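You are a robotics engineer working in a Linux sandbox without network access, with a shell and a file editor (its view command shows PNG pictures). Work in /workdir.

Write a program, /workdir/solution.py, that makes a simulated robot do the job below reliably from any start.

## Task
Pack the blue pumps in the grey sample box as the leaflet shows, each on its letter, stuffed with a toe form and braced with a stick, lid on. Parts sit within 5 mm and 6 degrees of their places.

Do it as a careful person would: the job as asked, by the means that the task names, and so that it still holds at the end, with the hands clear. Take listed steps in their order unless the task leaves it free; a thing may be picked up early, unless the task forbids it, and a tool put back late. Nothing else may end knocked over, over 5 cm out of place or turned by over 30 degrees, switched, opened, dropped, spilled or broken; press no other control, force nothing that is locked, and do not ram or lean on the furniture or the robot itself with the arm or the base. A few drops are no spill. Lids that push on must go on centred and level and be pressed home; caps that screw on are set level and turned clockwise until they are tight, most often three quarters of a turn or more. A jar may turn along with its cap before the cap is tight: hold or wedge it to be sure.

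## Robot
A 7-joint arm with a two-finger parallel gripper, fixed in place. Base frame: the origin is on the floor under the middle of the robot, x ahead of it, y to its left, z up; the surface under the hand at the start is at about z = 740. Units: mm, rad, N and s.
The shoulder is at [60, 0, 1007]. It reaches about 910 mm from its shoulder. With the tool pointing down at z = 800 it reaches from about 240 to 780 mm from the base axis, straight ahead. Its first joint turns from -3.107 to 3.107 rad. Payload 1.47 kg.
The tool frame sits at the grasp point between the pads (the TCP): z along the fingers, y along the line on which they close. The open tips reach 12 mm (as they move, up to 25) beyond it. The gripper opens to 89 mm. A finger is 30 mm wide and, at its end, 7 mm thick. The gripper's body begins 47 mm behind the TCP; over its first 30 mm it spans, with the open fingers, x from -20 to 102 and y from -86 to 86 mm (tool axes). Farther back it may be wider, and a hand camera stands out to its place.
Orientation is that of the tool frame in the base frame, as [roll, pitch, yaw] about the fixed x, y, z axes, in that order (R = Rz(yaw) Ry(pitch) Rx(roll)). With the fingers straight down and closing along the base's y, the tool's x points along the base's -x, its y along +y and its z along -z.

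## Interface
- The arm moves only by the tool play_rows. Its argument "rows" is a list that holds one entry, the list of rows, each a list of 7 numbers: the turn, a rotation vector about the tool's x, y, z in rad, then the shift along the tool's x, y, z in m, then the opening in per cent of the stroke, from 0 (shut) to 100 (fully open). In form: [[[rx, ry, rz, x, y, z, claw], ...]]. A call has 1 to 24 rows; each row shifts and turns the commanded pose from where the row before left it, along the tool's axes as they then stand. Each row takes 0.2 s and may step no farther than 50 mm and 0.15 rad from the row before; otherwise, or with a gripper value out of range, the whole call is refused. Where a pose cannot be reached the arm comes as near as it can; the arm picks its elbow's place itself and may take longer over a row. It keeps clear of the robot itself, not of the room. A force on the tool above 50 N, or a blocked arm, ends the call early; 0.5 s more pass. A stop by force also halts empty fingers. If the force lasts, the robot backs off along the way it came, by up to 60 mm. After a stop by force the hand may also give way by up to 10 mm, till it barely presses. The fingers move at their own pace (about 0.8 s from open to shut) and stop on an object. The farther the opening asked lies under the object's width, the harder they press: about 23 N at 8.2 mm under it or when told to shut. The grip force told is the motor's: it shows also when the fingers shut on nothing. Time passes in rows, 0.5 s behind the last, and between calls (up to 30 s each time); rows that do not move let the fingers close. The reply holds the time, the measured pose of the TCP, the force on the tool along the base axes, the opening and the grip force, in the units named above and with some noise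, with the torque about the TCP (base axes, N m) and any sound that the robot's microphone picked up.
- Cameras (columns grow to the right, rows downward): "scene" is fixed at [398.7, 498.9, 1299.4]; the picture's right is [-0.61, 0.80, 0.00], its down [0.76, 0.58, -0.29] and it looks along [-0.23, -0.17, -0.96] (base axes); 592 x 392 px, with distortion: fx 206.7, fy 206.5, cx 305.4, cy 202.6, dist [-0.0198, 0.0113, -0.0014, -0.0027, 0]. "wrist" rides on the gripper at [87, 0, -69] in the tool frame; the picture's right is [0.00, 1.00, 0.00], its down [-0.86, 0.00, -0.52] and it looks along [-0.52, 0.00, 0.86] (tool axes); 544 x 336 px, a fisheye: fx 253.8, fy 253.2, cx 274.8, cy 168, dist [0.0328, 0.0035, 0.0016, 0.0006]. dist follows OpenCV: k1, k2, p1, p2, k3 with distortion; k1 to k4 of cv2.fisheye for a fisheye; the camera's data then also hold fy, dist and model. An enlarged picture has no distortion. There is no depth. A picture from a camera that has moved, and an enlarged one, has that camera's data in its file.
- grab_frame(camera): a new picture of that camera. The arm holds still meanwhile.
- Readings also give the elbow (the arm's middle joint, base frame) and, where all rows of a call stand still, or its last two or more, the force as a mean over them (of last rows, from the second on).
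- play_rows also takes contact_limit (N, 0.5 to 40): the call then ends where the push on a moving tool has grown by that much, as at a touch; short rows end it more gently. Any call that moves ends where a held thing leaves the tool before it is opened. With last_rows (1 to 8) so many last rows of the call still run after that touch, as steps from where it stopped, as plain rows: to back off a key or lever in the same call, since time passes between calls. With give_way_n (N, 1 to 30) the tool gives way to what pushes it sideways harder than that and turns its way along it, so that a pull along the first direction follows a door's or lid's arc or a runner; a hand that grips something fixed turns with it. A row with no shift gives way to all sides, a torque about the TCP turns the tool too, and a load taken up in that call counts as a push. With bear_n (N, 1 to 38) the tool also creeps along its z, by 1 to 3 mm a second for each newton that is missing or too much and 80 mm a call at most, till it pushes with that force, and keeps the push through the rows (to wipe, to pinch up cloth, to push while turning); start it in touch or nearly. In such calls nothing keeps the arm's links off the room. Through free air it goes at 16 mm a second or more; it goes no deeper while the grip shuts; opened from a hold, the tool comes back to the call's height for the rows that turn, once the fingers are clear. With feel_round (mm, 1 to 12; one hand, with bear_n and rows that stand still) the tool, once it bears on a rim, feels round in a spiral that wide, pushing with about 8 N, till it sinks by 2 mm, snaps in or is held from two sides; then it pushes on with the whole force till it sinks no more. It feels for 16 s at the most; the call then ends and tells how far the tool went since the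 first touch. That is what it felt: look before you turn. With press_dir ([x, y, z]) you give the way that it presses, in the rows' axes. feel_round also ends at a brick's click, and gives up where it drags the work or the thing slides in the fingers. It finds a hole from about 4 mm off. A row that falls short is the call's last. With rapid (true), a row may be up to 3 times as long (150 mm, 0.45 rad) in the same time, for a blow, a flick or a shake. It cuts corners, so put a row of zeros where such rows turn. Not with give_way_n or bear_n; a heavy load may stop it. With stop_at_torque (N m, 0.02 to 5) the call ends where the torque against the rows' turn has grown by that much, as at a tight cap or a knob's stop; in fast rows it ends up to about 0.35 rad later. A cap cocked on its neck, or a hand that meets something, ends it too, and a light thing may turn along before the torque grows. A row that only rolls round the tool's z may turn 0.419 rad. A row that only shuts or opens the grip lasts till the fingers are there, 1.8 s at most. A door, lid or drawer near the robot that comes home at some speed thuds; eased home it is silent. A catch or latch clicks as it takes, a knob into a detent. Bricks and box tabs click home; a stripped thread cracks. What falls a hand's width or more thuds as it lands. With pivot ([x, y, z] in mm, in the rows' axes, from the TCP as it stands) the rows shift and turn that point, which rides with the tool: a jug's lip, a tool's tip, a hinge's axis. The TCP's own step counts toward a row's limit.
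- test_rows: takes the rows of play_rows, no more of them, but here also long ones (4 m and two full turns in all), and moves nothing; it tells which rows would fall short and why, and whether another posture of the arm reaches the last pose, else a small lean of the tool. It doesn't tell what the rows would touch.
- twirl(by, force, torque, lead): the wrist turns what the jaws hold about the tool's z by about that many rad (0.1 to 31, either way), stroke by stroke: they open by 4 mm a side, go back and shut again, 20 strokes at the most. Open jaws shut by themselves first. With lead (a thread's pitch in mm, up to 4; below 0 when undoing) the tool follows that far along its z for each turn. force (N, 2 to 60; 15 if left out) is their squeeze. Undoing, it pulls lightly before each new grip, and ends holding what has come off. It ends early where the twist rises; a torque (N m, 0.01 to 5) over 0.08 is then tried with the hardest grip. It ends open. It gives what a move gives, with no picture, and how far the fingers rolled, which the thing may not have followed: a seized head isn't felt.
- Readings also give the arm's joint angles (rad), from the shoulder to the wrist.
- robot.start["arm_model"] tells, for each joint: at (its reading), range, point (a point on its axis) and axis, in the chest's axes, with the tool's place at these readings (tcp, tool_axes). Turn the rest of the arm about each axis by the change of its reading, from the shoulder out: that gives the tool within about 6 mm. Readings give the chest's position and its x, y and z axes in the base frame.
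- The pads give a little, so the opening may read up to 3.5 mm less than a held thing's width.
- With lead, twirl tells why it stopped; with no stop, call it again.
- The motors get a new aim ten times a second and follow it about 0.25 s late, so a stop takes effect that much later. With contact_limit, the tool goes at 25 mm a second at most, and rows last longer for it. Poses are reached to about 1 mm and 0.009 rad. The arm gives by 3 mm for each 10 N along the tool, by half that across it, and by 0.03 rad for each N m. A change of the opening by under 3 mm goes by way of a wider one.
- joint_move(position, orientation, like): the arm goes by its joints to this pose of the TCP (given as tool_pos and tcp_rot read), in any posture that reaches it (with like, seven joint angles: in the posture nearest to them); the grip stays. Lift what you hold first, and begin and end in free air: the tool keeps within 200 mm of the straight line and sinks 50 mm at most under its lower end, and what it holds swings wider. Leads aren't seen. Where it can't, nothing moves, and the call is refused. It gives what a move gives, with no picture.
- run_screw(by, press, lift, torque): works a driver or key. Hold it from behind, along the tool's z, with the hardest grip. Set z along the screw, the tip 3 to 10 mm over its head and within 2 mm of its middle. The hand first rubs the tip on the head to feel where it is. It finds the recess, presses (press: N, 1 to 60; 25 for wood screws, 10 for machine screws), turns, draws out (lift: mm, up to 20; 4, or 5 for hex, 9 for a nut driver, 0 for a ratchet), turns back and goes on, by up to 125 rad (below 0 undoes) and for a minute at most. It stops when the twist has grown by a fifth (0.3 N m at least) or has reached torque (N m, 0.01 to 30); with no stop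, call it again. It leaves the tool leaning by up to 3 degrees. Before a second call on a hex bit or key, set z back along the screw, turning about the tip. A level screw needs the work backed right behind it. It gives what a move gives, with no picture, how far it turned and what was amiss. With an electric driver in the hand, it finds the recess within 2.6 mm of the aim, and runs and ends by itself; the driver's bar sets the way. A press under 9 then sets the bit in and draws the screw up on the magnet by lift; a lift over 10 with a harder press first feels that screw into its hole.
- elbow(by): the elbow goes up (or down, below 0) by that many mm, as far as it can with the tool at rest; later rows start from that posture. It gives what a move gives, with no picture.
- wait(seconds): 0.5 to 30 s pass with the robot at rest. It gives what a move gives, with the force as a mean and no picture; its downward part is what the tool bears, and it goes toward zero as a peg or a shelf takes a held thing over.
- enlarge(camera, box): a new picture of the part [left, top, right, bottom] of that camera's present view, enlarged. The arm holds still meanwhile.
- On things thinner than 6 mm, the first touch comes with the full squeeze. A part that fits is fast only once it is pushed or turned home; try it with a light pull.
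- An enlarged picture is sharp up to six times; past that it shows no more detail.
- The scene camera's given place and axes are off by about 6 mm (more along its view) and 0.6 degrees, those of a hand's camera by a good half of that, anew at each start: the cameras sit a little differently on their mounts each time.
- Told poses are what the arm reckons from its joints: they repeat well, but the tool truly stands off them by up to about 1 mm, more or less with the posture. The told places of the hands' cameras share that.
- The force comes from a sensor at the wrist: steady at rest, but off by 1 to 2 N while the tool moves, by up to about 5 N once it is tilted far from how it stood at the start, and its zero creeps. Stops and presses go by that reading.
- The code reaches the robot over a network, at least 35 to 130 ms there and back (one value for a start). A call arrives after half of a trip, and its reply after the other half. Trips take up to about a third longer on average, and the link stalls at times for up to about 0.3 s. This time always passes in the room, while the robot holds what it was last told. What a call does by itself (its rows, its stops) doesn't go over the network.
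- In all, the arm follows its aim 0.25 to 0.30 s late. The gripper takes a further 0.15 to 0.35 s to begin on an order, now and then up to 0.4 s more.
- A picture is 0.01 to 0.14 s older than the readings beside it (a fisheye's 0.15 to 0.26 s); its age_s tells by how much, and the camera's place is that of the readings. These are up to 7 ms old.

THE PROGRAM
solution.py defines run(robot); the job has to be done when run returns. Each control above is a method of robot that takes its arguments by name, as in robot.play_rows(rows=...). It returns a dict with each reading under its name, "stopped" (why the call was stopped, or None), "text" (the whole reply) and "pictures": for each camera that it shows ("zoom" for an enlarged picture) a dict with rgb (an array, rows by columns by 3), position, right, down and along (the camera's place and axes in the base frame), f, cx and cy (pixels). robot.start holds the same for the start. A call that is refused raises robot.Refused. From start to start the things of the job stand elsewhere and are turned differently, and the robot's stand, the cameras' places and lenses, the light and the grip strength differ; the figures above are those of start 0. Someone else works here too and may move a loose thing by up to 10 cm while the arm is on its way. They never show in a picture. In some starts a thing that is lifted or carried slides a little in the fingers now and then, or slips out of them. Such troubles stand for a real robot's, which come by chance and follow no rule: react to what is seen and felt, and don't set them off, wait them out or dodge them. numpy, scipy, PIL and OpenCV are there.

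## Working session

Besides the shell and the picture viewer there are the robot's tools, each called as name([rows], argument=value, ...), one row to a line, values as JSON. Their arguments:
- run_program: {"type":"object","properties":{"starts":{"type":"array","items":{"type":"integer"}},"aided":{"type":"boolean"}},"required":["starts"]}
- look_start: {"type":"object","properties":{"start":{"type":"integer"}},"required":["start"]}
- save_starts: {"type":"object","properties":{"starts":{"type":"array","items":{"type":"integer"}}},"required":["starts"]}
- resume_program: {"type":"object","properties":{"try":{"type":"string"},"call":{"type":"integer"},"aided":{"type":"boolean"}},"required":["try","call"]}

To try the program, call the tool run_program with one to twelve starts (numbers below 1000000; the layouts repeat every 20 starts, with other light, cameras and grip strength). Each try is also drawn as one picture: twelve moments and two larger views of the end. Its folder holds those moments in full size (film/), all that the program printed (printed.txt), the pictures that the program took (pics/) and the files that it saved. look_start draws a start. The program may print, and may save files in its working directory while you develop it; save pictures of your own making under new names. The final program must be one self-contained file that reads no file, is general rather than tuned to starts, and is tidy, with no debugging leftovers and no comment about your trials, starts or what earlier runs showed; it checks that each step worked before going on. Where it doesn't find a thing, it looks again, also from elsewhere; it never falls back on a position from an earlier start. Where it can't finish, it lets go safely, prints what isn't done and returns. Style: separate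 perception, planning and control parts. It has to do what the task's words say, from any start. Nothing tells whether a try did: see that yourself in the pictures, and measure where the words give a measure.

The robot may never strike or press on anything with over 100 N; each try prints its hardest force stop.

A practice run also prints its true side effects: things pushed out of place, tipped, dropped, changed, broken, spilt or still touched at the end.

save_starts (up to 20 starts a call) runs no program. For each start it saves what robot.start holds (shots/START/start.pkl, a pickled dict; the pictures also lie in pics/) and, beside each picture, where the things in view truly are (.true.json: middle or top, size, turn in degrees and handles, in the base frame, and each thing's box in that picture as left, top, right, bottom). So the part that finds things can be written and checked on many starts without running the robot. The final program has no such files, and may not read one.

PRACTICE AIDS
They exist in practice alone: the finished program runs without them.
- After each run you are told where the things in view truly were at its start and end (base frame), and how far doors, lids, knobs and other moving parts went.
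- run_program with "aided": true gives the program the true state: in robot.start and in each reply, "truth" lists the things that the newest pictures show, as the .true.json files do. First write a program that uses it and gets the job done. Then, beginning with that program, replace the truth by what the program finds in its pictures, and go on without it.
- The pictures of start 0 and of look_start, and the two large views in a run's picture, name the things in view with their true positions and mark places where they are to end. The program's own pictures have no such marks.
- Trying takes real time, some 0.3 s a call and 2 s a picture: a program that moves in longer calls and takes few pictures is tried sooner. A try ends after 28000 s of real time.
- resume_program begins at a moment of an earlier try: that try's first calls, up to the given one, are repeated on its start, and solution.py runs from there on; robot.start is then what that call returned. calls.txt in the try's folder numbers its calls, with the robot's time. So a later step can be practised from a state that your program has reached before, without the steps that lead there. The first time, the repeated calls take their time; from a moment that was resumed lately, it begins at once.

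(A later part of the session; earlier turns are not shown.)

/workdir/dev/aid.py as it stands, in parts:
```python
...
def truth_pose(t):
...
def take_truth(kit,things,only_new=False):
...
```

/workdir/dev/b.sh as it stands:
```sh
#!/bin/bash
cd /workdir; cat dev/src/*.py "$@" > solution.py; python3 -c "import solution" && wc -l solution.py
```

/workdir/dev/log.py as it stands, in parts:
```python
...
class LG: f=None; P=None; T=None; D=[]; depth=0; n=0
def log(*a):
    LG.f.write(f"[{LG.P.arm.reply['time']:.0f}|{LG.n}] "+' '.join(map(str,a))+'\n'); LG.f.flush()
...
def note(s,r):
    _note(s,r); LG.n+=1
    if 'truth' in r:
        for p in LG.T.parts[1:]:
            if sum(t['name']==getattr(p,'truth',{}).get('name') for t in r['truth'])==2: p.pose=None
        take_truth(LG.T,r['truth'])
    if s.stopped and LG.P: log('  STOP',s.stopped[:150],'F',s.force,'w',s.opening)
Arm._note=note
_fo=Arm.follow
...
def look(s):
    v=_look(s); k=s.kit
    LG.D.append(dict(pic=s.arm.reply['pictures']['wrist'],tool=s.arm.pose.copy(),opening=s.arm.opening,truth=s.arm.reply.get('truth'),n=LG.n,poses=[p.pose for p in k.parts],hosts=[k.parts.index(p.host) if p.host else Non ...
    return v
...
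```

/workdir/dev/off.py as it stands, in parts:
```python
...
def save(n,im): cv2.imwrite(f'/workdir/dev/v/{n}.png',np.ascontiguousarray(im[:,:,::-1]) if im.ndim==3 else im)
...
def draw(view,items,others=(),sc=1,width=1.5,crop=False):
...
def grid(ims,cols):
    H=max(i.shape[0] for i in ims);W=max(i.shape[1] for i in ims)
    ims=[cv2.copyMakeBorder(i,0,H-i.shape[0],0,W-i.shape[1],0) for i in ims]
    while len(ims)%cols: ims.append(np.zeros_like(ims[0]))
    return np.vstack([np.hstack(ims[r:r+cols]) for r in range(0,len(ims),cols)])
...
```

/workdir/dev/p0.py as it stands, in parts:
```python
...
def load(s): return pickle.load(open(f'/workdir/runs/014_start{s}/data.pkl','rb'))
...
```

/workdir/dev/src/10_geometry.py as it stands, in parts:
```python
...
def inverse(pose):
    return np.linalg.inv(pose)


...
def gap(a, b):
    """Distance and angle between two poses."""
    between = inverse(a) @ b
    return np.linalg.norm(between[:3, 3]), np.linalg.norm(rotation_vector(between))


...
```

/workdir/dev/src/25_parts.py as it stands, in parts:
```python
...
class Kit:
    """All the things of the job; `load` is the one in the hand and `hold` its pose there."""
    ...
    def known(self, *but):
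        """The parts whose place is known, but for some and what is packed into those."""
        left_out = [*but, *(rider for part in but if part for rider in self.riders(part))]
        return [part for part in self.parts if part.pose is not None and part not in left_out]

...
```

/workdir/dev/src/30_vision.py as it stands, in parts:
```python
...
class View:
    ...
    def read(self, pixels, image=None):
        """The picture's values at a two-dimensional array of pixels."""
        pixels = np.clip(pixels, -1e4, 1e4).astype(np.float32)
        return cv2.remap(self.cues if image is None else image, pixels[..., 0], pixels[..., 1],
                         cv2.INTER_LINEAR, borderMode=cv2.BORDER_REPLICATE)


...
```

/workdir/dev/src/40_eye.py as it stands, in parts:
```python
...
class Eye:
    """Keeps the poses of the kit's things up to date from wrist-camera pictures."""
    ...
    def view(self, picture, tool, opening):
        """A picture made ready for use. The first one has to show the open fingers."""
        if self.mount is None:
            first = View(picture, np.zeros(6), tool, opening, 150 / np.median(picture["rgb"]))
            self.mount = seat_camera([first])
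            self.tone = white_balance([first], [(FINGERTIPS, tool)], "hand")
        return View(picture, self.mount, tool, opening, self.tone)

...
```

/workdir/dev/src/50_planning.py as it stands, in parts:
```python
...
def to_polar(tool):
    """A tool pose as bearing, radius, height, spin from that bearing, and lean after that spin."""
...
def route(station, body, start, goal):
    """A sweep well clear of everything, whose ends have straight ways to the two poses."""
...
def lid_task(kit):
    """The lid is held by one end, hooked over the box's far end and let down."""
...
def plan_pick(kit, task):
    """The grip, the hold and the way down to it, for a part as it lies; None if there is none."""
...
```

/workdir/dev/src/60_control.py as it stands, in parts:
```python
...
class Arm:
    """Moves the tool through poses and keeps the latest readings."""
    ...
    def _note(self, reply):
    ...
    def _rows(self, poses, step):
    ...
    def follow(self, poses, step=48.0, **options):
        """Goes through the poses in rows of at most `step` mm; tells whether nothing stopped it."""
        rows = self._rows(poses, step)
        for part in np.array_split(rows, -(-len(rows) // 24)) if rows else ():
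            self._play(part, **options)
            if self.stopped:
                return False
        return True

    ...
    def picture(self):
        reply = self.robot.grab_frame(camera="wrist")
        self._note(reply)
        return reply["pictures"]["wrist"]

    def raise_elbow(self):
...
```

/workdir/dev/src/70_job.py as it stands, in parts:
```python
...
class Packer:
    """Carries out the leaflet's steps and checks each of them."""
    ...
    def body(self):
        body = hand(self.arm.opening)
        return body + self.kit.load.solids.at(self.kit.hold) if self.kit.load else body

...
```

run_program(starts=[20], aided=true)

```text
start 20: the program ran to its end; ended at 3 s after 2 calls; force stops 0; side effects: none; picture: runs/015_start20/film.png
truly, at the start (base frame, mm): sample box middle [365.0, 390.0, 787.0], turned -45.0 degrees; sample box lid middle [126.0, 577.0, 756.0], turned 44.0 degrees; box divider middle [252.0, 272.0, 775.0], turned -44.0 degrees; left blue pump middle [553.0, 119.0, 781.0], turned -136.0 degrees; pulp toe form middle [548.0, 238.0, 755.0], turned -130.0 degrees; shoe stick middle [721.0, 229.0, 759.0], turned -96.0 degrees; right blue pump middle [487.0, 27.0, 781.0], turned -131.0 degrees; pulp toe form middle [630.0, 157.0, 755.0], turned -135.0 degrees; shoe stick middle [726.0, 271.0, 759.0], turned -96.0 degrees; drying sachet middle [700.0, 94.0, 748.0], turned -37.0 degrees; heel tip carton middle [300.0, 748.0, 752.0], turned -111.0 degrees; leaflet middle [510.0, 510.0, 963.0], turned -45.0 degrees
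truly, at the end (base frame, mm): sample box middle [365.0, 390.0, 787.0], turned -45.0 degrees; sample box lid middle [126.0, 577.0, 756.0], turned 44.0 degrees; box divider middle [252.0, 272.0, 775.0], turned -44.0 degrees; left blue pump middle [553.0, 119.0, 781.0], turned -136.0 degrees; pulp toe form middle [548.0, 238.0, 755.0], turned -130.0 degrees; shoe stick middle [721.0, 229.0, 759.0], turned -96.0 degrees; right blue pump middle [487.0, 27.0, 781.0], turned -131.0 degrees; pulp toe form middle [630.0, 157.0, 755.0], turned -135.0 degrees; shoe stick middle [726.0, 271.0, 759.0], turned -96.0 degrees; drying sachet middle [700.0, 94.0, 748.0], turned -37.0 degrees; heel tip carton middle [300.0, 748.0, 752.0], turned -111.0 degrees; leaflet middle [510.0, 510.0, 963.0], turned -45.0 degrees
```

```bash
cd /workdir; cat runs/015_start20/log.txt
```

```text
[3|1] SURVEY box- lid- divider- left pu- right p- stick r- stick- stick- carton- sachet- toe for- toe for-
[3|1] CRASH on.py", line 1693, in run
    Packer(robot).pack()
    ~~~~~~~~~~~~~~~~~~^^
  File "solution.py", line 1681, in pack
    self.survey()
    ~~~~~~~~~~~^^
  File "solution.py", line 1758, in g
    try: return f(s,*a,**k)
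                ~^^^^^^^^^^
  File "solution.py", line 1523, in survey
    views = [self.find_table(), *self.scan(SURVEYS[0])]
             ~~~~~~~~~~~~~~~^^
  File "solution.py", line 1515, in find_table
    view = self.look()
  File "solution.py", line 1735, in look
    v=_look(s); k=s.kit
  File "solution.py", line 1498, in look
    picture = self.arm.picture()
  File "solution.py", line 1440, in picture
    self._note(reply)
    ~~~~~~~~~~^^^^^^^
  File "solution.py", line 1710, in note
    _note(s,r); LG.n+=1
    ~~~~~^^^^^
  File "solution.py", line 1401, in _note
    self.pose = shift(*reply["tool_pos"])
                       ~~~~~^^^^^^^^^^^^
KeyError: 'tool_pos'

[3|1] END cpu 0
```

```bash
cd /workdir; python3 - <<'E'
p='dev/src/60_control.py'; s=open(p).read()
s=s.replace('''        reply = self.robot.grab_frame(camera="wrist")
        self._note(reply)
        return reply["pictures"]["wrist"]
''','''        return self.robot.grab_frame(camera="wrist")["pictures"]["wrist"]
''').replace('''        for part in np.array_split(rows, -(-len(rows) // 24)) if rows else ():
''','''        for part in np.array_split(rows + [[0] * 6 + [self.claw]], len(rows) // 24 + 1) if rows else ():
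''')
open(p,'w').write(s)
p='dev/log.py'; s=open(p).read()
s=s.replace('''    _note(s,r); LG.n+=1
    if 'truth' in r:''','''    _note(s,r); LG.n+=1
    if s.stopped and LG.P: log('  STOP',s.stopped[:150],'F',s.force,'w',s.opening)
def picture(s):
    r=LG.r=s.robot.grab_frame(camera='wrist'); LG.n+=1
    if 'truth' in r:''').replace('''        take_truth(LG.T,r['truth'])
    if s.stopped and LG.P: log('  STOP',s.stopped[:150],'F',s.force,'w',s.opening)
Arm._note=note''','''        take_truth(LG.T,r['truth'])
    return r['pictures']['wrist']
Arm._note=note; Arm.picture=picture''').replace("s.arm.reply['pictures']","LG.r['pictures']").replace("s.arm.reply.get('truth')","LG.r.get('truth')")
open(p,'w').write(s)
E
dev/b.sh dev/log.py
```

```text
1783 solution.py
```

run_program(starts=[20], aided=true)

```text
start 20: the program ran to its end; ended at 701 s after 373 calls; force stops 0; side effects: none; picture: runs/016_start20/film.png
truly, at the start (base frame, mm): sample box middle [365.0, 390.0, 787.0], turned -45.0 degrees; sample box lid middle [126.0, 577.0, 756.0], turned 44.0 degrees; box divider middle [252.0, 272.0, 775.0], turned -44.0 degrees; left blue pump middle [553.0, 119.0, 781.0], turned -136.0 degrees; pulp toe form middle [548.0, 238.0, 755.0], turned -130.0 degrees; shoe stick middle [721.0, 229.0, 759.0], turned -96.0 degrees; right blue pump middle [487.0, 27.0, 781.0], turned -131.0 degrees; pulp toe form middle [630.0, 157.0, 755.0], turned -135.0 degrees; shoe stick middle [726.0, 271.0, 759.0], turned -96.0 degrees; drying sachet middle [700.0, 94.0, 748.0], turned -37.0 degrees; heel tip carton middle [300.0, 748.0, 752.0], turned -111.0 degrees; leaflet middle [510.0, 510.0, 963.0], turned -45.0 degrees
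truly, at the end (base frame, mm): sample box middle [365.0, 390.0, 787.0], turned -45.0 degrees; sample box lid middle [76.0, 552.0, 756.0], turned 44.0 degrees; box divider middle [349.0, 407.0, 777.0], turned 135.0 degrees; left blue pump middle [378.0, 436.0, 783.0], turned -135.0 degrees; right blue pump middle [313.0, 369.0, 783.0], turned 45.0 degrees; shoe stick middle [353.0, 461.0, 780.0], turned 40.0 degrees; drying sachet middle [426.0, 270.0, 805.0], turned -47.0 degrees; heel tip carton middle [490.0, 326.0, 804.0], turned 135.0 degrees; label feeder middle [-185.0, 735.0, 777.0], turned -45.0 degrees
truly, parts that move: pink shoebox right inner wall turns from 90 (shut) to 0 (open) degrees: 0 at the start, 0 to 0 on the way, 0 at the end
```

```bash
cd /workdir; cat runs/016_start20/log.txt
```

```text
[7|4]   elbow 44.0 44.0
[15|10]   short 1.7 0.005 q [  4 -10  12 125   4  34  -3]
[30|14]   elbow 36.0 36.0
[37|18]   elbow 53.0 53.0
[38|20] SURVEY box(0.3,1.1,0.0,-0.3 lid(0.2,-0.5,0.0,-0.4 divider(-0.2,-0.7,0.0,0.0 left pu(0.7,1.0,-0.5,0.4 right p(-0.5,0.4,-0.5,0.7 stick r(-1.1,-0.0,0.0,-0.4 stick(-0.9,-0.1,0.0,-0.5 stick(-1.8,-0.1,0.0,-0.5 carton(-0.5,-0.3,0.0,0.5 sachet(0.5,0.2,0.0,0.2 toe for(-1.0,0.6,0.5,-0.0 toe for(-0.9,0.1,0.5,-0.5
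[38|20] FETCH divider
[46|23]   elbow 49.0 19.0
[47|25]   #6 locat divider OK m0.68 n237 c0.80 (-0.5,-0.3,0.0,-0.0|t0/0) 
[50|27]   #7 track divider OK m0.70 n226 c0.74 (-0.4,-0.6,0.0,-0.1|t0/0) 
[54|29]   shut 2.4
[60|31] DELIVER divider
[67|34]   #8 locat box OK m0.65 n248 c0.85 (-0.3,0.8,0.0,-0.3|t0/0) 
[67|34]   #8 refit divider OK m0.73 n146 c0.61 (0.8,0.4,-0.4,-0.6|t0/0) dh [ 0.2 -0.1 -0. ] [-0.1  0.   0.1]
[67|34]   #8 track box OK m0.65 n248 c0.85 (-0.3,0.8,0.0,-0.3|t0/0) 
[72|36]   #9 refit divider OK m0.80 n147 c0.53 (-0.6,0.2,0.6,-0.5|t0/0) dh [-0.2 -0.1  0.1] [-0.  -0.1 -0.1]
[72|36]   #9 track box OK m0.75 n173 c0.77 (-0.5,0.8,0.0,-0.3|t0/0) 
[75|37]   STOP stopped in row 10: the force on the tool changed by as much as was asked; the commanded pose now lies on the row's line, as far along as the tool got F [0.2 0.2 0. ] w 2.4
[81|41]   #10 track divider OK m0.81 n282 c0.65 (-0.6,0.0,0.4,0.1|t0/0) 
[81|41] VERIFY divider est [-0.4 -0.2  0.4] 0.4 true [-0.3  0.7  0. ] -0.0
[81|41] FETCH left pump
[87|45]   #11 locat left pump OK m0.71 n208 c0.64 (0.5,0.5,-0.5,0.4|t0/0) 
[90|47]   #12 track left pump OK m0.73 n196 c0.59 (0.3,0.5,-0.5,0.4|t0/0) 
[94|49]   shut 6.0
[100|51] DELIVER left pump
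[103|52]   short 2.7 0.009 q [ 36  16  28 107  -9  59 107]
[104|54]   #13 locat box OK m0.65 n126 c0.67 (-0.2,0.4,0.0,-0.3|t0/0) 
[104|54]   #13 refit left pump OK m0.61 n147 c0.62 (-0.1,-1.7,-0.4,-0.5|t2/3) dh [0.4 2.4 0.5] [-2.1  0.4 -1. ]
[104|54]   #13 track box OK m0.66 n127 c0.67 (-0.2,0.4,0.0,-0.3|t0/0) 
[110|56]   #14 refit left pump OK m0.60 n153 c0.64 (-0.6,-0.0,-0.4,-0.1|t1/1) dh [-0.2  0.1  0.2] [-0.2 -0.6 -0.4]
[110|56]   #14 track box OK m0.68 n67 c0.72 (-0.2,0.3,0.0,-0.4|t0/0) 
[113|57]   STOP stopped in row 10: the force on the tool changed by as much as was asked; the commanded pose now lies on the row's line, as far along as the tool got F [-0.7  0.2 -1.5] w 5.5
[119|61]   #15 track left pump OK m0.61 n206 c0.66 (-0.3,0.4,-0.3,-0.1|t0/0) 
[119|61] VERIFY left pump est [-0.8  1.2  0.2] 0.3 true [-0.3  1.2  0.5] 0.0
[119|61] FETCH right pump
[125|65]   #16 locat right pump OK m0.71 n223 c0.63 (0.1,0.2,-0.5,-0.0|t0/0) 
[128|67]   #17 track right pump OK m0.74 n206 c0.61 (-0.1,0.1,-0.5,0.0|t0/0) 
[132|69]   shut 6.0
[138|71] DELIVER right pump
[145|74]   #18 locat box OK m0.54 n146 c0.76 (0.3,1.4,0.0,-0.6|t0/0) 
[145|74]   #18 refit right pump OK m0.64 n167 c0.57 (-0.2,-2.8,-0.1,-0.6|t3/3) dh [-0.6  3.9  0.8] [-3.   0.4 -0.8]
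[145|74]   #18 track box OK m0.56 n143 c0.77 (0.3,1.4,0.0,-0.6|t0/0) 
[150|76]   #19 refit right pump OK m0.45 n164 c0.57 (-1.2,-0.7,0.1,-0.4|t1/1) dh [-0.2  0.  -0. ] [ 0.2 -0.5 -0.2]
[150|76]   #19 track box OK m0.47 n66 c0.67 (1.8,1.3,0.0,-0.3|t0/0) 
[153|77]   STOP stopped in row 10: the force on the tool changed by as much as was asked; the commanded pose now lies on the row's line, as far along as the tool got F [-0.3  0.1 -2. ] w 5.5
[159|81]   #20 track right pump OK m0.50 n208 c0.57 (-0.5,-1.5,-0.4,-0.1|t1/0) 
[159|81] VERIFY right pump est [-0.   1.   0.1] 0.2 true [-1.1  1.1  0.5] 0.0
[159|81] FETCH toe form
[164|84]   short 1.6 0.006 q [  16   21   10  104    6   59 -118]
[164|85]   #21 locat toe form OK m0.70 n137 c0.93 (-0.4,0.6,0.5,0.1|t0/0) 
[168|87]   #22 track toe form OK m0.64 n149 c0.78 (-0.2,0.5,0.5,-0.1|t0/0) 
[172|89]   shut 18.0
[178|91] DELIVER toe form
[182|94]   #23 locat box OK m0.57 n146 c0.44 (1.3,0.9,0.0,-0.3|t0/0) 
[182|94]   #23 refit toe form OK m0.47 n101 c0.69 (-0.1,1.8,-0.3,-0.4|t6/5) dh [-0.6  0.6  0.2] [-0.3 -0.3  0.5]
[182|94]   #23 track left pump OK m0.50 n218 c0.69 (0.4,1.0,-0.3,-0.0|t0/0) 
[187|96]   #24 refit toe form OK m0.53 n100 c0.50 (1.0,2.1,-0.3,-0.7|t5/5) dh [-0.7 -0.2  0.5] [-0.1 -0.2  0.5]
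[187|96]   #24 track left pump OK m0.47 n157 c0.60 (0.3,0.2,-0.3,-0.3|t0/0) 
[200|102]   #25 track toe form OK m0.63 n96 c0.75 (-0.4,0.5,-0.1,-0.6|t0/0) 
[200|102] VERIFY toe form est [-2.1 -0.9  0.1] 2.6 true [-1.4 -1.4 -0.5] 3.0
[200|102] FETCH toe form
[205|104]   short 1.6 0.008 q [  14   26    5   98   -3   57 -115]
[206|106]   #26 locat toe form OK m0.63 n137 c0.94 (-0.4,0.2,0.5,-0.2|t0/0) 
[209|108]   #27 track toe form OK m0.55 n154 c0.89 (-0.5,0.1,0.5,-0.2|t0/0) 
[214|110]   shut 18.0
[220|112] DELIVER toe form
[228|114]   short 2.1 0.007 q [ 49   7   4 119   0  62  99]
[229|116]   #28 locat box OK m0.49 n125 c0.59 (-0.5,1.1,0.0,-0.4|t0/0) 
[229|116]   #28 refit toe form OK m0.46 n95 c0.62 (0.8,1.6,-0.6,0.5|t8/8) dh [-1.7 -0.4  1. ] [ 0.2 -0.6 -0.1]
[229|116]   #28 track right pump OK m0.50 n251 c0.59 (-0.2,-1.4,-0.4,-0.0|t1/0) 
[234|118]   #29 refit toe form OK m0.63 n93 c0.60 (1.2,2.1,-1.8,-0.1|t8/8) dh [-0.9  0.1  0.7] [-0.4 -0.2  0.1]
[234|118]   #29 track right pump OK m0.43 n152 c0.51 (-0.7,-1.1,-0.4,-0.0|t1/0) 
[247|124]   #30 track toe form OK m0.67 n91 c0.71 (-1.0,0.5,-0.3,0.3|t1/1) 
[247|124] VERIFY toe form est [-2.5 -0.6  0.2] 4.3 true [-2.1 -2.1 -0.5] 4.0
[247|124] FETCH stick
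[263|129]   #31 locat stick OK m0.82 n103 c0.92 (-1.9,-0.1,0.0,-0.5|t0/9) 
[268|131]   #32 track stick OK m0.78 n126 c0.68 (-2.0,-0.2,0.0,-0.4|t0/9) 
[272|133]   shut 6.7
[277|135] DELIVER stick
[296|140]   #33 locat box OK m0.44 n91 c0.48 (-1.9,1.2,0.0,-0.3|t0/0) 
[296|140]   #33 refit stick OK m0.82 n53 c0.59 (-0.2,0.8,0.8,3.7|t14/25) dh [ 2.9 -0.5 -0.2] [ 0.5  0.5 -0. ]
[296|140]   #33 track left pump OK m0.60 n169 c0.67 (-0.4,1.0,-0.3,0.0|t0/0) 
[301|142]   #34 refit stick OK m0.60 n52 c0.50 (-0.5,0.9,0.5,3.8|t14/25) dh [-0.7  0.2  0.1] [-0.1 -0.4 -0.1]
[301|142]   #34 track left pump OK m0.55 n110 c0.76 (-0.5,0.5,-0.3,0.0|t0/0) 
[304|143]   STOP stopped in row 12: the force on the tool changed by as much as was asked; the commanded pose now lies on the row's line, as far along as the tool got F [-0.2  0.4  0.4] w 6.7
[311|147]   #35 track stick OK m0.77 n80 c0.66 (-2.1,0.3,0.0,5.1|t10/29) 
[311|147] VERIFY stick est [-2.6 -0.5 -0.5] 0.0 true [-0.7 -0.7 -0.4] -5.1
[311|147] FETCH stick
[331|153]   #36 locat stick OK m0.82 n103 c0.93 (-2.2,-0.1,0.0,-0.6|t0/9) 
[335|155]   #37 track stick OK m0.79 n126 c0.87 (-1.5,-0.3,0.0,-0.4|t0/9) 
[340|157]   shut 6.7
[345|159] DELIVER stick
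[354|161]   short 1.8 0.004 q [ 40  11  19 116 -11  66 -69]
[355|163]   #38 locat box OK m0.68 n124 c0.72 (2.0,1.4,0.0,-0.2|t0/0) 
[355|163]   #38 refit stick OK m0.72 n54 c0.63 (-1.2,0.3,-2.4,2.6|t12/19) dh [0.6 0.2 2. ] [-0.2  1.9  0.1]
[355|163]   #38 track right pump OK m0.58 n156 c0.63 (-1.0,-1.4,-0.4,-0.2|t1/0) 
[359|165]   #39 refit stick OK m0.66 n56 c0.53 (-1.4,0.0,-0.3,3.0|t16/20) dh [-0.1 -0.  -1.9] [ 0.1 -2.5  0. ]
[359|165]   #39 track right pump OK m0.49 n121 c0.69 (-1.0,-1.2,-0.4,-0.2|t1/0) 
[362|166]   STOP stopped in row 12: the force on the tool changed by as much as was asked; the commanded pose now lies on the row's line, as far along as the tool got F [-0.7 -0.2  0.8] w 6.7
[364|167] PRINT Once more: the stick does not go in.
[368|168] DELIVER stick
[370|171]   #40 locat box OK m0.66 n124 c0.69 (1.9,1.5,0.0,-0.2|t0/0) 
[370|171]   #40 refit stick OK m0.73 n60 c0.61 (-0.5,-0.6,-2.3,2.5|t12/19) dh [0.3 0.2 1.3] [-0.3  2.2  0.1]
[370|171]   #40 track right pump OK m0.59 n166 c0.63 (-0.8,-1.4,-0.4,-0.2|t1/0) 
[374|173]   #41 refit stick OK m0.65 n51 c0.51 (-3.2,-0.4,-0.6,3.0|t15/20) dh [-2.7 -0.3 -1. ] [ 0.3 -1.9 -0. ]
[374|173]   #41 track right pump OK m0.49 n131 c0.69 (-1.2,-1.2,-0.4,-0.2|t1/0) 
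[377|174]   STOP stopped in row 10: the force on the tool changed by as much as was asked; the commanded pose now lies on the row's line, as far along as the tool got F [-0.2  0.2  0.5] w 6.7
[379|175] PRINT Once more: the stick does not go in.
[382|176] DELIVER stick
[384|179]   #42 locat box OK m0.66 n129 c0.67 (1.6,1.3,0.0,-0.2|t0/0) 
[384|179]   #42 refit stick OK m0.73 n59 c0.62 (-1.2,-0.4,-1.5,2.2|t13/19) dh [2.6 0.3 1.2] [-0.3  1.6 -0. ]
[384|179]   #42 track right pump OK m0.58 n167 c0.64 (-0.8,-1.3,-0.4,-0.2|t1/0) 
[389|181]   #43 refit stick OK m0.69 n59 c0.54 (-3.4,-0.7,-0.2,3.2|t15/20) dh [-2.9  0.2 -0.9] [-0.1 -1.7  0. ]
[389|181]   #43 track right pump OK m0.48 n121 c0.70 (-1.2,-1.3,-0.4,-0.4|t1/0) 
[392|182]   STOP stopped in row 12: the force on the tool changed by as much as was asked; the commanded pose now lies on the row's line, as far along as the tool got F [-0.3  0.1  0.9] w 6.7
[394|183] PRINT Once more: the stick does not go in.
[398|184] DELIVER stick
[400|187]   #44 locat box OK m0.62 n126 c0.69 (2.2,1.4,0.0,-0.1|t0/0) 
[400|187]   #44 refit stick OK m0.73 n54 c0.61 (-1.4,-0.2,-1.7,2.5|t13/19) dh [ 2.8 -0.4  0.6] [0.4 1.5 0. ]
[400|187]   #44 track right pump OK m0.59 n164 c0.62 (-0.8,-1.4,-0.4,-0.3|t1/0) 
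[404|189]   #45 refit stick OK m0.71 n66 c0.56 (-1.3,-0.8,-0.1,2.7|t14/19) dh [-0.4  0.6 -1.4] [-0.6 -1.6 -0. ]
[404|189]   #45 track right pump OK m0.50 n122 c0.72 (-1.1,-1.7,-0.4,-0.2|t1/0) 
[414|194]   #46 track stick OK m0.74 n87 c0.73 (-2.4,-0.5,-0.2,2.9|t10/18) 
[414|194] VERIFY stick est [-1.7 -0.4 -0.6] 0.1 true [-0.  -1.4 -0.2] -3.0
[414|194] DRAG lid
[422|198]   #47 locat lid OK m0.68 n174 c0.94 (-0.5,-0.7,0.0,-0.4|t0/0) 
[426|200]   #48 track lid OK m0.69 n125 c0.94 (0.5,-0.7,0.0,-0.3|t0/0) 
[429|201]   STOP stopped in row 13: the force on the tool changed by as much as was asked; the commanded pose now lies on the row's line, as far along as the tool got F [-0.4 -0.1  0.8] w 4.1
[440|207]   #49 locat lid OK m0.76 n176 c0.92 (-0.4,-0.7,0.0,-0.2|t0/0) 
[440|207] FETCH carton
[440|207] DRAG carton
[445|208]   short 1.7 0.007 q [ 68  39  14  84 -32  41 -36]
[450|210]   #50 locat carton OK m0.81 n75 c0.81 (-0.7,-0.4,0.0,0.0|t0/0) 
[454|212]   #51 track carton OK m0.80 n80 c0.81 (-0.9,-0.1,0.0,0.4|t0/0) 
[457|213]   STOP stopped in row 14: the force on the tool changed by as much as was asked; the commanded pose now lies on the row's line, as far along as the tool got F [-0.7  0.   1.4] w 4.1
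[462|215]   short 1.8 0.004 q [ 71  53  10  72 -34  38 -35]
[470|219]   #52 locat carton OK m0.72 n47 c0.62 (-0.4,-0.3,0.0,-1.0|t0/0) 
[477|223]   #53 locat carton OK m0.73 n75 c0.71 (-0.5,0.1,0.0,-0.9|t0/0) 
[481|225]   #54 track carton OK m0.84 n108 c0.75 (-0.8,0.3,0.0,-0.4|t0/0) 
[486|227]   shut 50.9
[492|229] DELIVER carton
[505|232]   short 2.1 0.005 q [ 63  19 -19 109 -17  54  99]
[506|234]   #55 locat box OK m0.51 n165 c0.58 (-0.1,1.1,0.0,-0.5|t0/0) 
[506|234]   #55 refit carton OK m0.78 n90 c0.70 (0.1,0.2,-1.0,-0.3|t1/0) dh [-1.   0.   0.5] [-0.  -1.1 -0.2]
[506|234]   #55 track box OK m0.51 n166 c0.58 (-0.1,1.1,0.0,-0.5|t0/0) 
[509|236]   #56 refit carton OK m0.72 n60 c0.58 (-0.2,-0.0,-0.6,-0.6|t1/1) dh [ 0.4  0.4 -0.3] [-0.3  0.7  0.2]
[509|236]   #56 track box OK m0.47 n156 c0.60 (-0.3,0.6,0.0,-0.4|t0/0) 
[512|237]   short 1.8 0.005 q [ 62  24 -19 112 -18  46 103]
[517|241]   #57 track carton OK m0.81 n72 c0.62 (-0.1,-0.4,-0.1,-0.6|t0/0) 
[517|241] VERIFY carton est [ 1.4 -1.   0.9] -0.2 true [ 1.1 -0.6  1. ] -0.0
[517|241] FETCH sachet
[530|246]   #58 locat sachet OK m0.65 n126 c0.67 (0.2,-0.8,0.0,0.5|t0/0) 
[534|248]   #59 track sachet OK m0.67 n149 c0.71 (0.3,-0.2,0.0,0.5|t0/0) 
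[539|250]   shut 49.9
[545|252] DELIVER sachet
[548|253]   short 1.7 0.006 q [ 19   4  17 128  -1  49 -98]
[549|255]   #60 locat box OK m0.65 n172 c0.66 (0.5,1.7,0.0,-0.4|t0/0) 
[549|255]   #60 refit sachet OK m0.66 n140 c0.64 (0.1,-6.7,-5.9,0.0|t10/1) dh [-6.6  0.2  6.5] [-0.  -9.8 -0.7]
[549|255]   #60 track box OK m0.65 n171 c0.66 (0.5,1.7,0.0,-0.4|t0/0) 
[553|257]   #61 refit sachet OK m0.80 n140 c0.71 (0.9,-6.6,-8.7,0.4|t3/9) dh [-2.  -0.1  1.2] [-0.4 -2.5  0.3]
[553|257]   #61 track box OK m0.69 n155 c0.67 (0.7,1.4,0.0,-0.3|t0/0) 
[561|262]   #62 track sachet OK m0.65 n129 c0.71 (0.5,-2.0,-5.6,0.7|t1/22) 
[561|262] VERIFY sachet est [0.  3.5 0.4] -1.0 true [0.3 5.  6. ] -2.0
[576|269] FETCH lid
[576|269] DRAG lid
[584|273]   #65 locat lid OK m0.75 n173 c0.94 (-0.0,-0.0,0.0,-0.1|t0/0) 
[588|275]   #66 track lid OK m0.74 n125 c0.93 (0.5,-0.5,0.0,-0.0|t0/0) 
[591|276]   STOP stopped in row 13: the force on the tool changed by as much as was asked; the commanded pose now lies on the row's line, as far along as the tool got F [-0.5 -0.1  0.9] w 2.9
[595|278]   short 2.5 0.000 q [ 63  29  28 109 -18  47  26]
[601|282]   #67 locat lid OK m0.71 n175 c0.91 (0.6,-0.6,0.0,-0.3|t0/0) 
[601|282] DRAG lid
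[606|285]   #68 locat lid OK m0.76 n172 c0.94 (0.6,-0.1,0.0,-0.2|t0/0) 
[609|287]   #69 track lid OK m0.80 n125 c0.94 (1.6,-0.4,0.0,-0.2|t0/0) 
[613|288]   STOP stopped in row 14: the force on the tool changed by as much as was asked; the commanded pose now lies on the row's line, as far along as the tool got F [-0.1  0.1  1.1] w 2.9
[622|293]   elbow 35.0 35.0
[623|295]   #70 locat lid OK m0.73 n175 c0.94 (-0.1,-0.2,0.0,-0.4|t0/0) 
[630|297]   short 92.6 0.766 q [165  -7 -44 133 -65  63  45]
[631|298]   elbow -44.0 -44.0
[632|299]   short 92.9 0.766 q [165  -7 -44 133 -65  63  45]
[632|300]   #71 locat lid OK m0.82 n251 c0.93 (0.2,-0.9,0.0,-0.4|t0/0) 
[634|302]   short 228.6 0.766 q [165  -7 -44 133 -65  63  45]
[634|303]   #72 track lid OK m0.81 n250 c0.94 (0.2,-0.7,0.0,-0.4|t0/0) 
[635|305]   short 216.4 0.766 q [165  -7 -44 133 -65  63  45]
[637|306]   shut 0.0
[637|306] PRINT Once more: the fingers have not closed on the lid.
[639|307] FETCH lid
[640|308]   short 92.3 0.766 q [165  -7 -44 133 -65  63  45]
[641|309]   elbow -44.0 -44.0
[642|310]   short 92.3 0.766 q [165  -7 -44 133 -65  63  45]
[642|311]   #73 locat lid OK m0.82 n251 c0.93 (0.5,-0.9,0.0,-0.4|t0/0) 
[644|313]   short 228.6 0.766 q [165  -7 -44 133 -65  63  45]
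[644|314]   #74 track lid OK m0.83 n251 c0.91 (0.5,-0.9,0.0,-0.4|t0/0) 
[646|316]   short 216.4 0.766 q [165  -7 -44 133 -65  63  45]
[648|317]   shut 0.0
[648|317] PRINT Once more: the fingers have not closed on the lid.
[650|318] FETCH lid
[650|319]   short 92.0 0.766 q [165  -7 -44 133 -65  63  45]
[651|320]   elbow -44.0 -44.0
[652|321]   short 92.0 0.766 q [165  -7 -44 133 -65  63  45]
[652|322]   #75 locat lid OK m0.83 n251 c0.89 (0.5,-0.9,0.0,-0.4|t0/0) 
[654|324]   short 228.6 0.766 q [165  -7 -44 133 -65  63  45]
[654|325]   #76 track lid OK m0.82 n251 c0.94 (0.5,-0.9,0.0,-0.4|t0/0) 
[656|327]   short 216.4 0.766 q [165  -7 -44 133 -65  63  45]
[658|328]   shut 0.0
[658|328] PRINT Once more: the fingers have not closed on the lid.
[660|329] FETCH lid
[661|330]   short 92.0 0.766 q [165  -7 -44 133 -65  63  45]
[662|331]   elbow -44.0 -44.0
[662|332]   short 92.0 0.766 q [165  -7 -44 133 -65  63  45]
[662|333]   #77 locat lid OK m0.82 n251 c0.93 (0.5,-0.9,0.0,-0.4|t0/0) 
[664|335]   short 228.6 0.766 q [165  -7 -44 133 -65  63  45]
[664|336]   #78 track lid OK m0.82 n251 c0.93 (0.5,-0.9,0.0,-0.4|t0/0) 
[666|338]   short 216.4 0.766 q [165  -7 -44 133 -65  63  45]
[668|339]   shut 0.0
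[668|339] PRINT Once more: the fingers have not closed on the lid.
[670|340] FETCH lid
[671|341]   short 92.1 0.766 q [165  -7 -44 133 -65  63  45]
[672|342]   elbow -44.0 -44.0
[673|343]   short 92.1 0.766 q [165  -7 -44 133 -65  63  45]
[673|344]   #79 locat lid OK m0.82 n251 c0.93 (0.5,-0.9,0.0,-0.4|t0/0) 
[675|346]   short 228.6 0.766 q [165  -7 -44 133 -65  63  45]
[675|347]   #80 track lid OK m0.83 n251 c0.89 (0.5,-0.9,0.0,-0.4|t0/0) 
[676|349]   short 216.3 0.766 q [165  -7 -44 133 -65  63  45]
[678|350]   shut 0.0
[678|350] PRINT Once more: the fingers have not closed on the lid.
[680|351] FETCH lid
[681|352]   short 92.0 0.766 q [165  -7 -44 133 -65  63  45]
[682|353]   elbow -44.0 -44.0
[683|354]   short 92.0 0.766 q [165  -7 -44 133 -65  63  45]
[683|355]   #81 locat lid OK m0.82 n251 c0.93 (0.5,-0.9,0.0,-0.4|t0/0) 
[685|357]   short 228.6 0.766 q [165  -7 -44 133 -65  63  45]
[685|358]   #82 track lid OK m0.82 n251 c0.93 (0.5,-0.9,0.0,-0.4|t0/0) 
[687|360]   short 216.4 0.766 q [165  -7 -44 133 -65  63  45]
[689|361]   shut 0.0
[689|361] PRINT Once more: the fingers have not closed on the lid.
[690|362] FETCH lid
[692|363]   short 92.0 0.766 q [165  -7 -44 133 -65  63  45]
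[692|364]   elbow -44.0 -44.0
[693|365]   short 92.0 0.766 q [165  -7 -44 133 -65  63  45]
[693|366]   #83 locat lid OK m0.82 n251 c0.93 (0.5,-0.9,0.0,-0.4|t0/0) 
[695|368]   short 228.6 0.766 q [165  -7 -44 133 -65  63  45]
[695|369]   #84 track lid OK m0.82 n251 c0.94 (0.5,-0.9,0.0,-0.4|t0/0) 
[697|371]   short 216.3 0.766 q [165  -7 -44 133 -65  63  45]
[699|372]   shut 0.0
[699|372] PRINT Once more: the fingers have not closed on the lid.
[701|373] PRINT Not done: the lid is not packed.
[701|373] END cpu 42
```

```bash
cd /workdir
cat > dev/r.py <<'E'
"replay helpers for logged runs"
exec(open('/workdir/dev/off.py').read()); exec(open('/workdir/dev/aid.py').read())
def rload(name): return pickle.load(open(glob.glob(f'/workdir/runs/{name}*/data.pkl')[0],'rb'))
def state(e):
    k=Kit()
    for p,T,h in zip(k.parts,e['poses'],e['hosts']): p.pose=T; p.host=None if h is None else k.parts[h]
    if e['load'] is not None: k.load=k.parts[e['load']]; k.hold=e['hold']
    E=Eye(k); E.mount=e['mount']; E.tone=e['tone']
    return k,E,E.view(e['pic'],e['tool'],e['opening'])
def tr(e,name): return [t for t in e['truth'] if t['name']==name]
E
python3 - <<'E'
exec(open('/workdir/dev/r.py').read())
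D=rload('016_start20'); S=inverse(D[10]['poses'][0])
for i in (47,48,49,65,66,67,68,69,70): print(i,(S@D[i]['tool'])[:3,3],[(S@truth_pose(t))[:3,3] for t in tr(D[i],'sample box lid')])
for i in (50,51,52): print(i,(S@D[i]['tool'])[:3,3],[(S@truth_pose(t))[:3,3] for t in tr(D[i],'heel tip carton')])
ims=[]
for i in (60,61,62,39):
    k,E,v=state(D[i]); p=k.load or k.sachet
    ims.append(draw(v,[(p.shape,p.pose)],[(q.shape,q.pose) for q in k.known(p)]+v.hand))
save('a',grid(ims,2))
E
```

```text
47 [198.3 319.1 136.8] [array([197.5, 319.5,   0. ])]
48 [196.8 318.5  76.5] [array([197.5, 319.5,   0. ])]
49 [103.6 310.1 276.3] [array([155. , 326.6,   0. ])]
65 [155.1 325.7 135.9] [array([155. , 326.6,   0. ])]
66 [154.5 326.8  76.6] [array([155. , 326.6,   0. ])]
67 [110.7 308.6 276. ] [array([146.5, 330.9,   0. ])]
68 [146.5 330.1 136.3] [array([146.5, 330.9,   0. ])]
69 [147.3 330.8  76.8] [array([146.5, 330.9,   0. ])]
70 [109.8 320.8 275.5] [array([144.4, 337.2,   0. ])]
50 [439.5 316.5 138.7] [array([441.4, 317.4,   0. ])]
51 [441.6 317.4  69.7] [array([441.4, 317.4,   0. ])]
52 [218.  307.6 276.7] [array([403.2, 331.5,   0. ])]
```

View /workdir/dev/v/a.png

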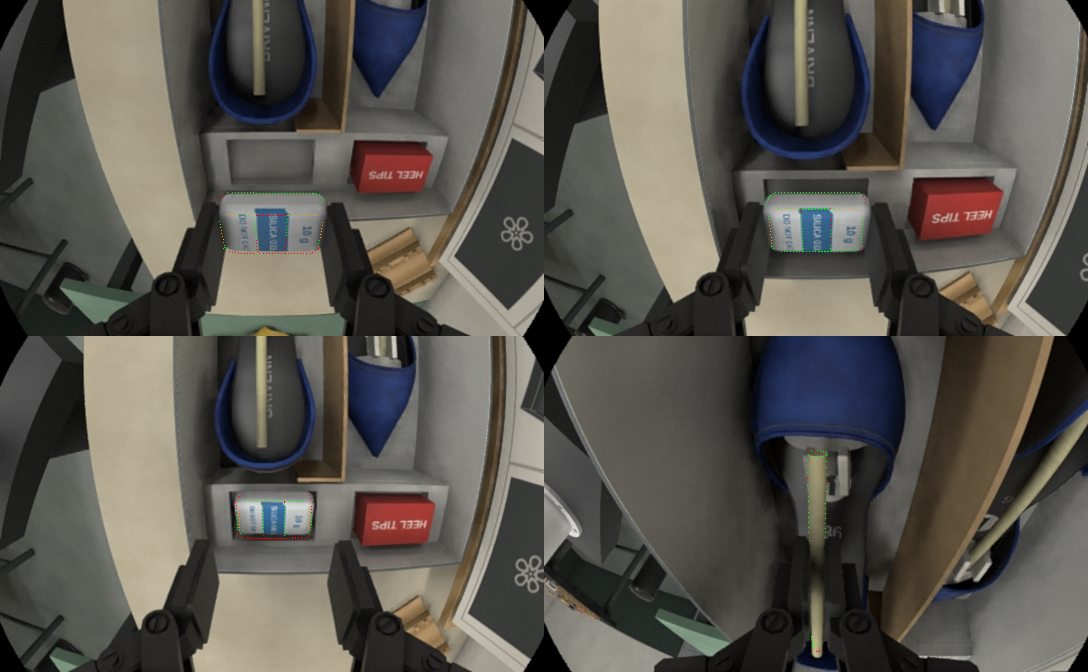

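```bash
cd /workdir; sed -n 293,299p runs/016_start20/calls.txt; cat > dev/x6.py <<'E'
exec(open('/workdir/dev/r.py').read().replace("exec(open('/workdir/dev/off.py').read());","import pickle,glob;"))
def run(robot):
    D=rload('016_start20'); k,E,v=state(D[70]); P=Packer.__new__(Packer); P.kit=k; P.eye=E
    st=dict(robot.wait(seconds=.5)); robot.start=st; a=P.arm=Arm(robot); a.claw=56
    t=lid_task(k); g,h,way=plan_pick(k,t); print([to_polar(w) for w in way], np.degrees(a.joints))
    first,*w=route(k.station,P.body(),a.pose,way[0])
    for p in w:
        a.follow([p]); print(np.degrees(a.joints).round(),np.round(gap(a.pose,p),2),a.reply['elbow'])
        if gap(a.pose,p)[0]>5: print(a.reply['text'][:400]); print(robot.test_rows(rows=[np.array(a._rows([w[-1]],48)).tolist()])['text'][:600]); break
E
dev/b.sh dev/x6.py
```

```text
293 622.2 s elbow
294 623.2 s play_rows
295 623.3 s grab_frame
296 625.3 s play_rows
297 629.8 s play_rows
298 630.7 s elbow
299 631.5 s play_rows
1702 solution.py
```

resume_program(try="016_start20", call=295)

```text
start 20: the program ran to its end; ended at 635 s after 10 calls; force stops 0; side effects: none; picture: runs/017_start20/film.png
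truly, at the start (base frame, mm): sample box middle [365.0, 390.0, 787.0], turned -45.0 degrees; sample box lid middle [126.0, 577.0, 756.0], turned 44.0 degrees; box divider middle [252.0, 272.0, 775.0], turned -44.0 degrees; left blue pump middle [553.0, 119.0, 781.0], turned -136.0 degrees; pulp toe form middle [548.0, 238.0, 755.0], turned -130.0 degrees; shoe stick middle [721.0, 229.0, 759.0], turned -96.0 degrees; right blue pump middle [487.0, 27.0, 781.0], turned -131.0 degrees; pulp toe form middle [630.0, 157.0, 755.0], turned -135.0 degrees; shoe stick middle [726.0, 271.0, 759.0], turned -96.0 degrees; drying sachet middle [700.0, 94.0, 748.0], turned -37.0 degrees; heel tip carton middle [300.0, 748.0, 752.0], turned -111.0 degrees; leaflet middle [510.0, 510.0, 963.0], turned -45.0 degrees
truly, at the end (base frame, mm): sample box middle [365.0, 390.0, 787.0], turned -45.0 degrees; sample box lid middle [76.0, 552.0, 756.0], turned 44.0 degrees; box divider middle [349.0, 407.0, 777.0], turned 135.0 degrees; left blue pump middle [378.0, 436.0, 783.0], turned -135.0 degrees; right blue pump middle [313.0, 369.0, 783.0], turned 45.0 degrees; shoe stick middle [353.0, 461.0, 780.0], turned 40.0 degrees; drying sachet middle [426.0, 270.0, 805.0], turned -47.0 degrees; heel tip carton middle [490.0, 326.0, 804.0], turned 135.0 degrees; size label middle [-211.0, 709.0, 815.0], turned -45.0 degrees; label feeder middle [-185.0, 735.0, 777.0], turned -45.0 degrees
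truly, parts that move: pink shoebox right inner wall turns from 90 (shut) to 0 (open) degrees: 0 at the start, 0 to 0 on the way, 0 at the end
[array([  1.9, 432.3, 929. ,   0.4,  -1.6,   0. ]), array([  1.9, 432.3, 756. ,   0.4,  -1.6,   0. ]), array([  1.9, 432.3, 756. ,   0.4,  -1.6,   0. ])] [ 54.1 -14.   34.6 133.2  16.7  28.2 -12.1]
[ 52. -15.  39. 133.   8.  29.  -6.] [0.6 0. ] [11.0, -7.8, 1300.9]
[ 49. -16.  45. 134.   0.  31.   0.] [0.6 0. ] [1.1, -10.1, 1299.0]
[ 46. -17.  51. 133.  -8.  33.   5.] [0.8 0. ] [-7.2, -10.0, 1297.0]
[ 51. -16.  49. 134. -19.  35.  14.] [0.3 0. ] [-1.9, -11.8, 1298.0]
[ 57. -14.  47. 133. -32.  39.  23.] [0.5 0. ] [9.0, -7.8, 1300.0]
[ 73. -10.  36. 133. -45.  45.  32.] [0.6 0. ] [28.1, 0.9, 1302.8]
[113.  -6.   3. 132. -55.  55.  39.] [0.3 0. ] [49.2, 19.9, 1303.9]
[113.  -6.   3. 132. -56.  55.  40.] [13.2  0.1] [49.2, 19.9, 1303.9]
time: 635.2
tool_pos: [-20.1, 469.9, 975.2]
tcp_rot: [2.387, -0.263, 2.026]
ft_force: [-0.3, 0.3, 0.4]
torque: [-0.06, 0.01, -0.05]
gripper_width: 49.9
grip_force: 0.0
joint angles: [1.972, -0.101, 0.049, 2.299, -0.976, 0.963, 0.696]
elbow: [49.2, 19.9, 1303.9]
out of reach, approached as far as the arm can: row 1 (row 1: the arm would meet the robot's body; short by 13.0 mm and 0.105 rad)
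joints 
would fall short: row 1, 2, 3, 4, 5, 6 (row 1: the arm would meet the robot's body; short by 18.0 mm and 0.14 rad; another posture of the arm reaches the last pose)
```

```bash
cd /workdir; ls runs/017_start20/film; python3 -c "
from PIL import Image
for f in ['runs/017_start20/film.png']: print(Image.open(f).size)"
```

```text
00_0s.png
01_36s.png
02_66s.png
03_92s.png
04_124s.png
05_163s.png
06_220s.png
07_277s.png
08_350s.png
09_434s.png
10_540s.png
11_635s.png
(1280, 1000)
```

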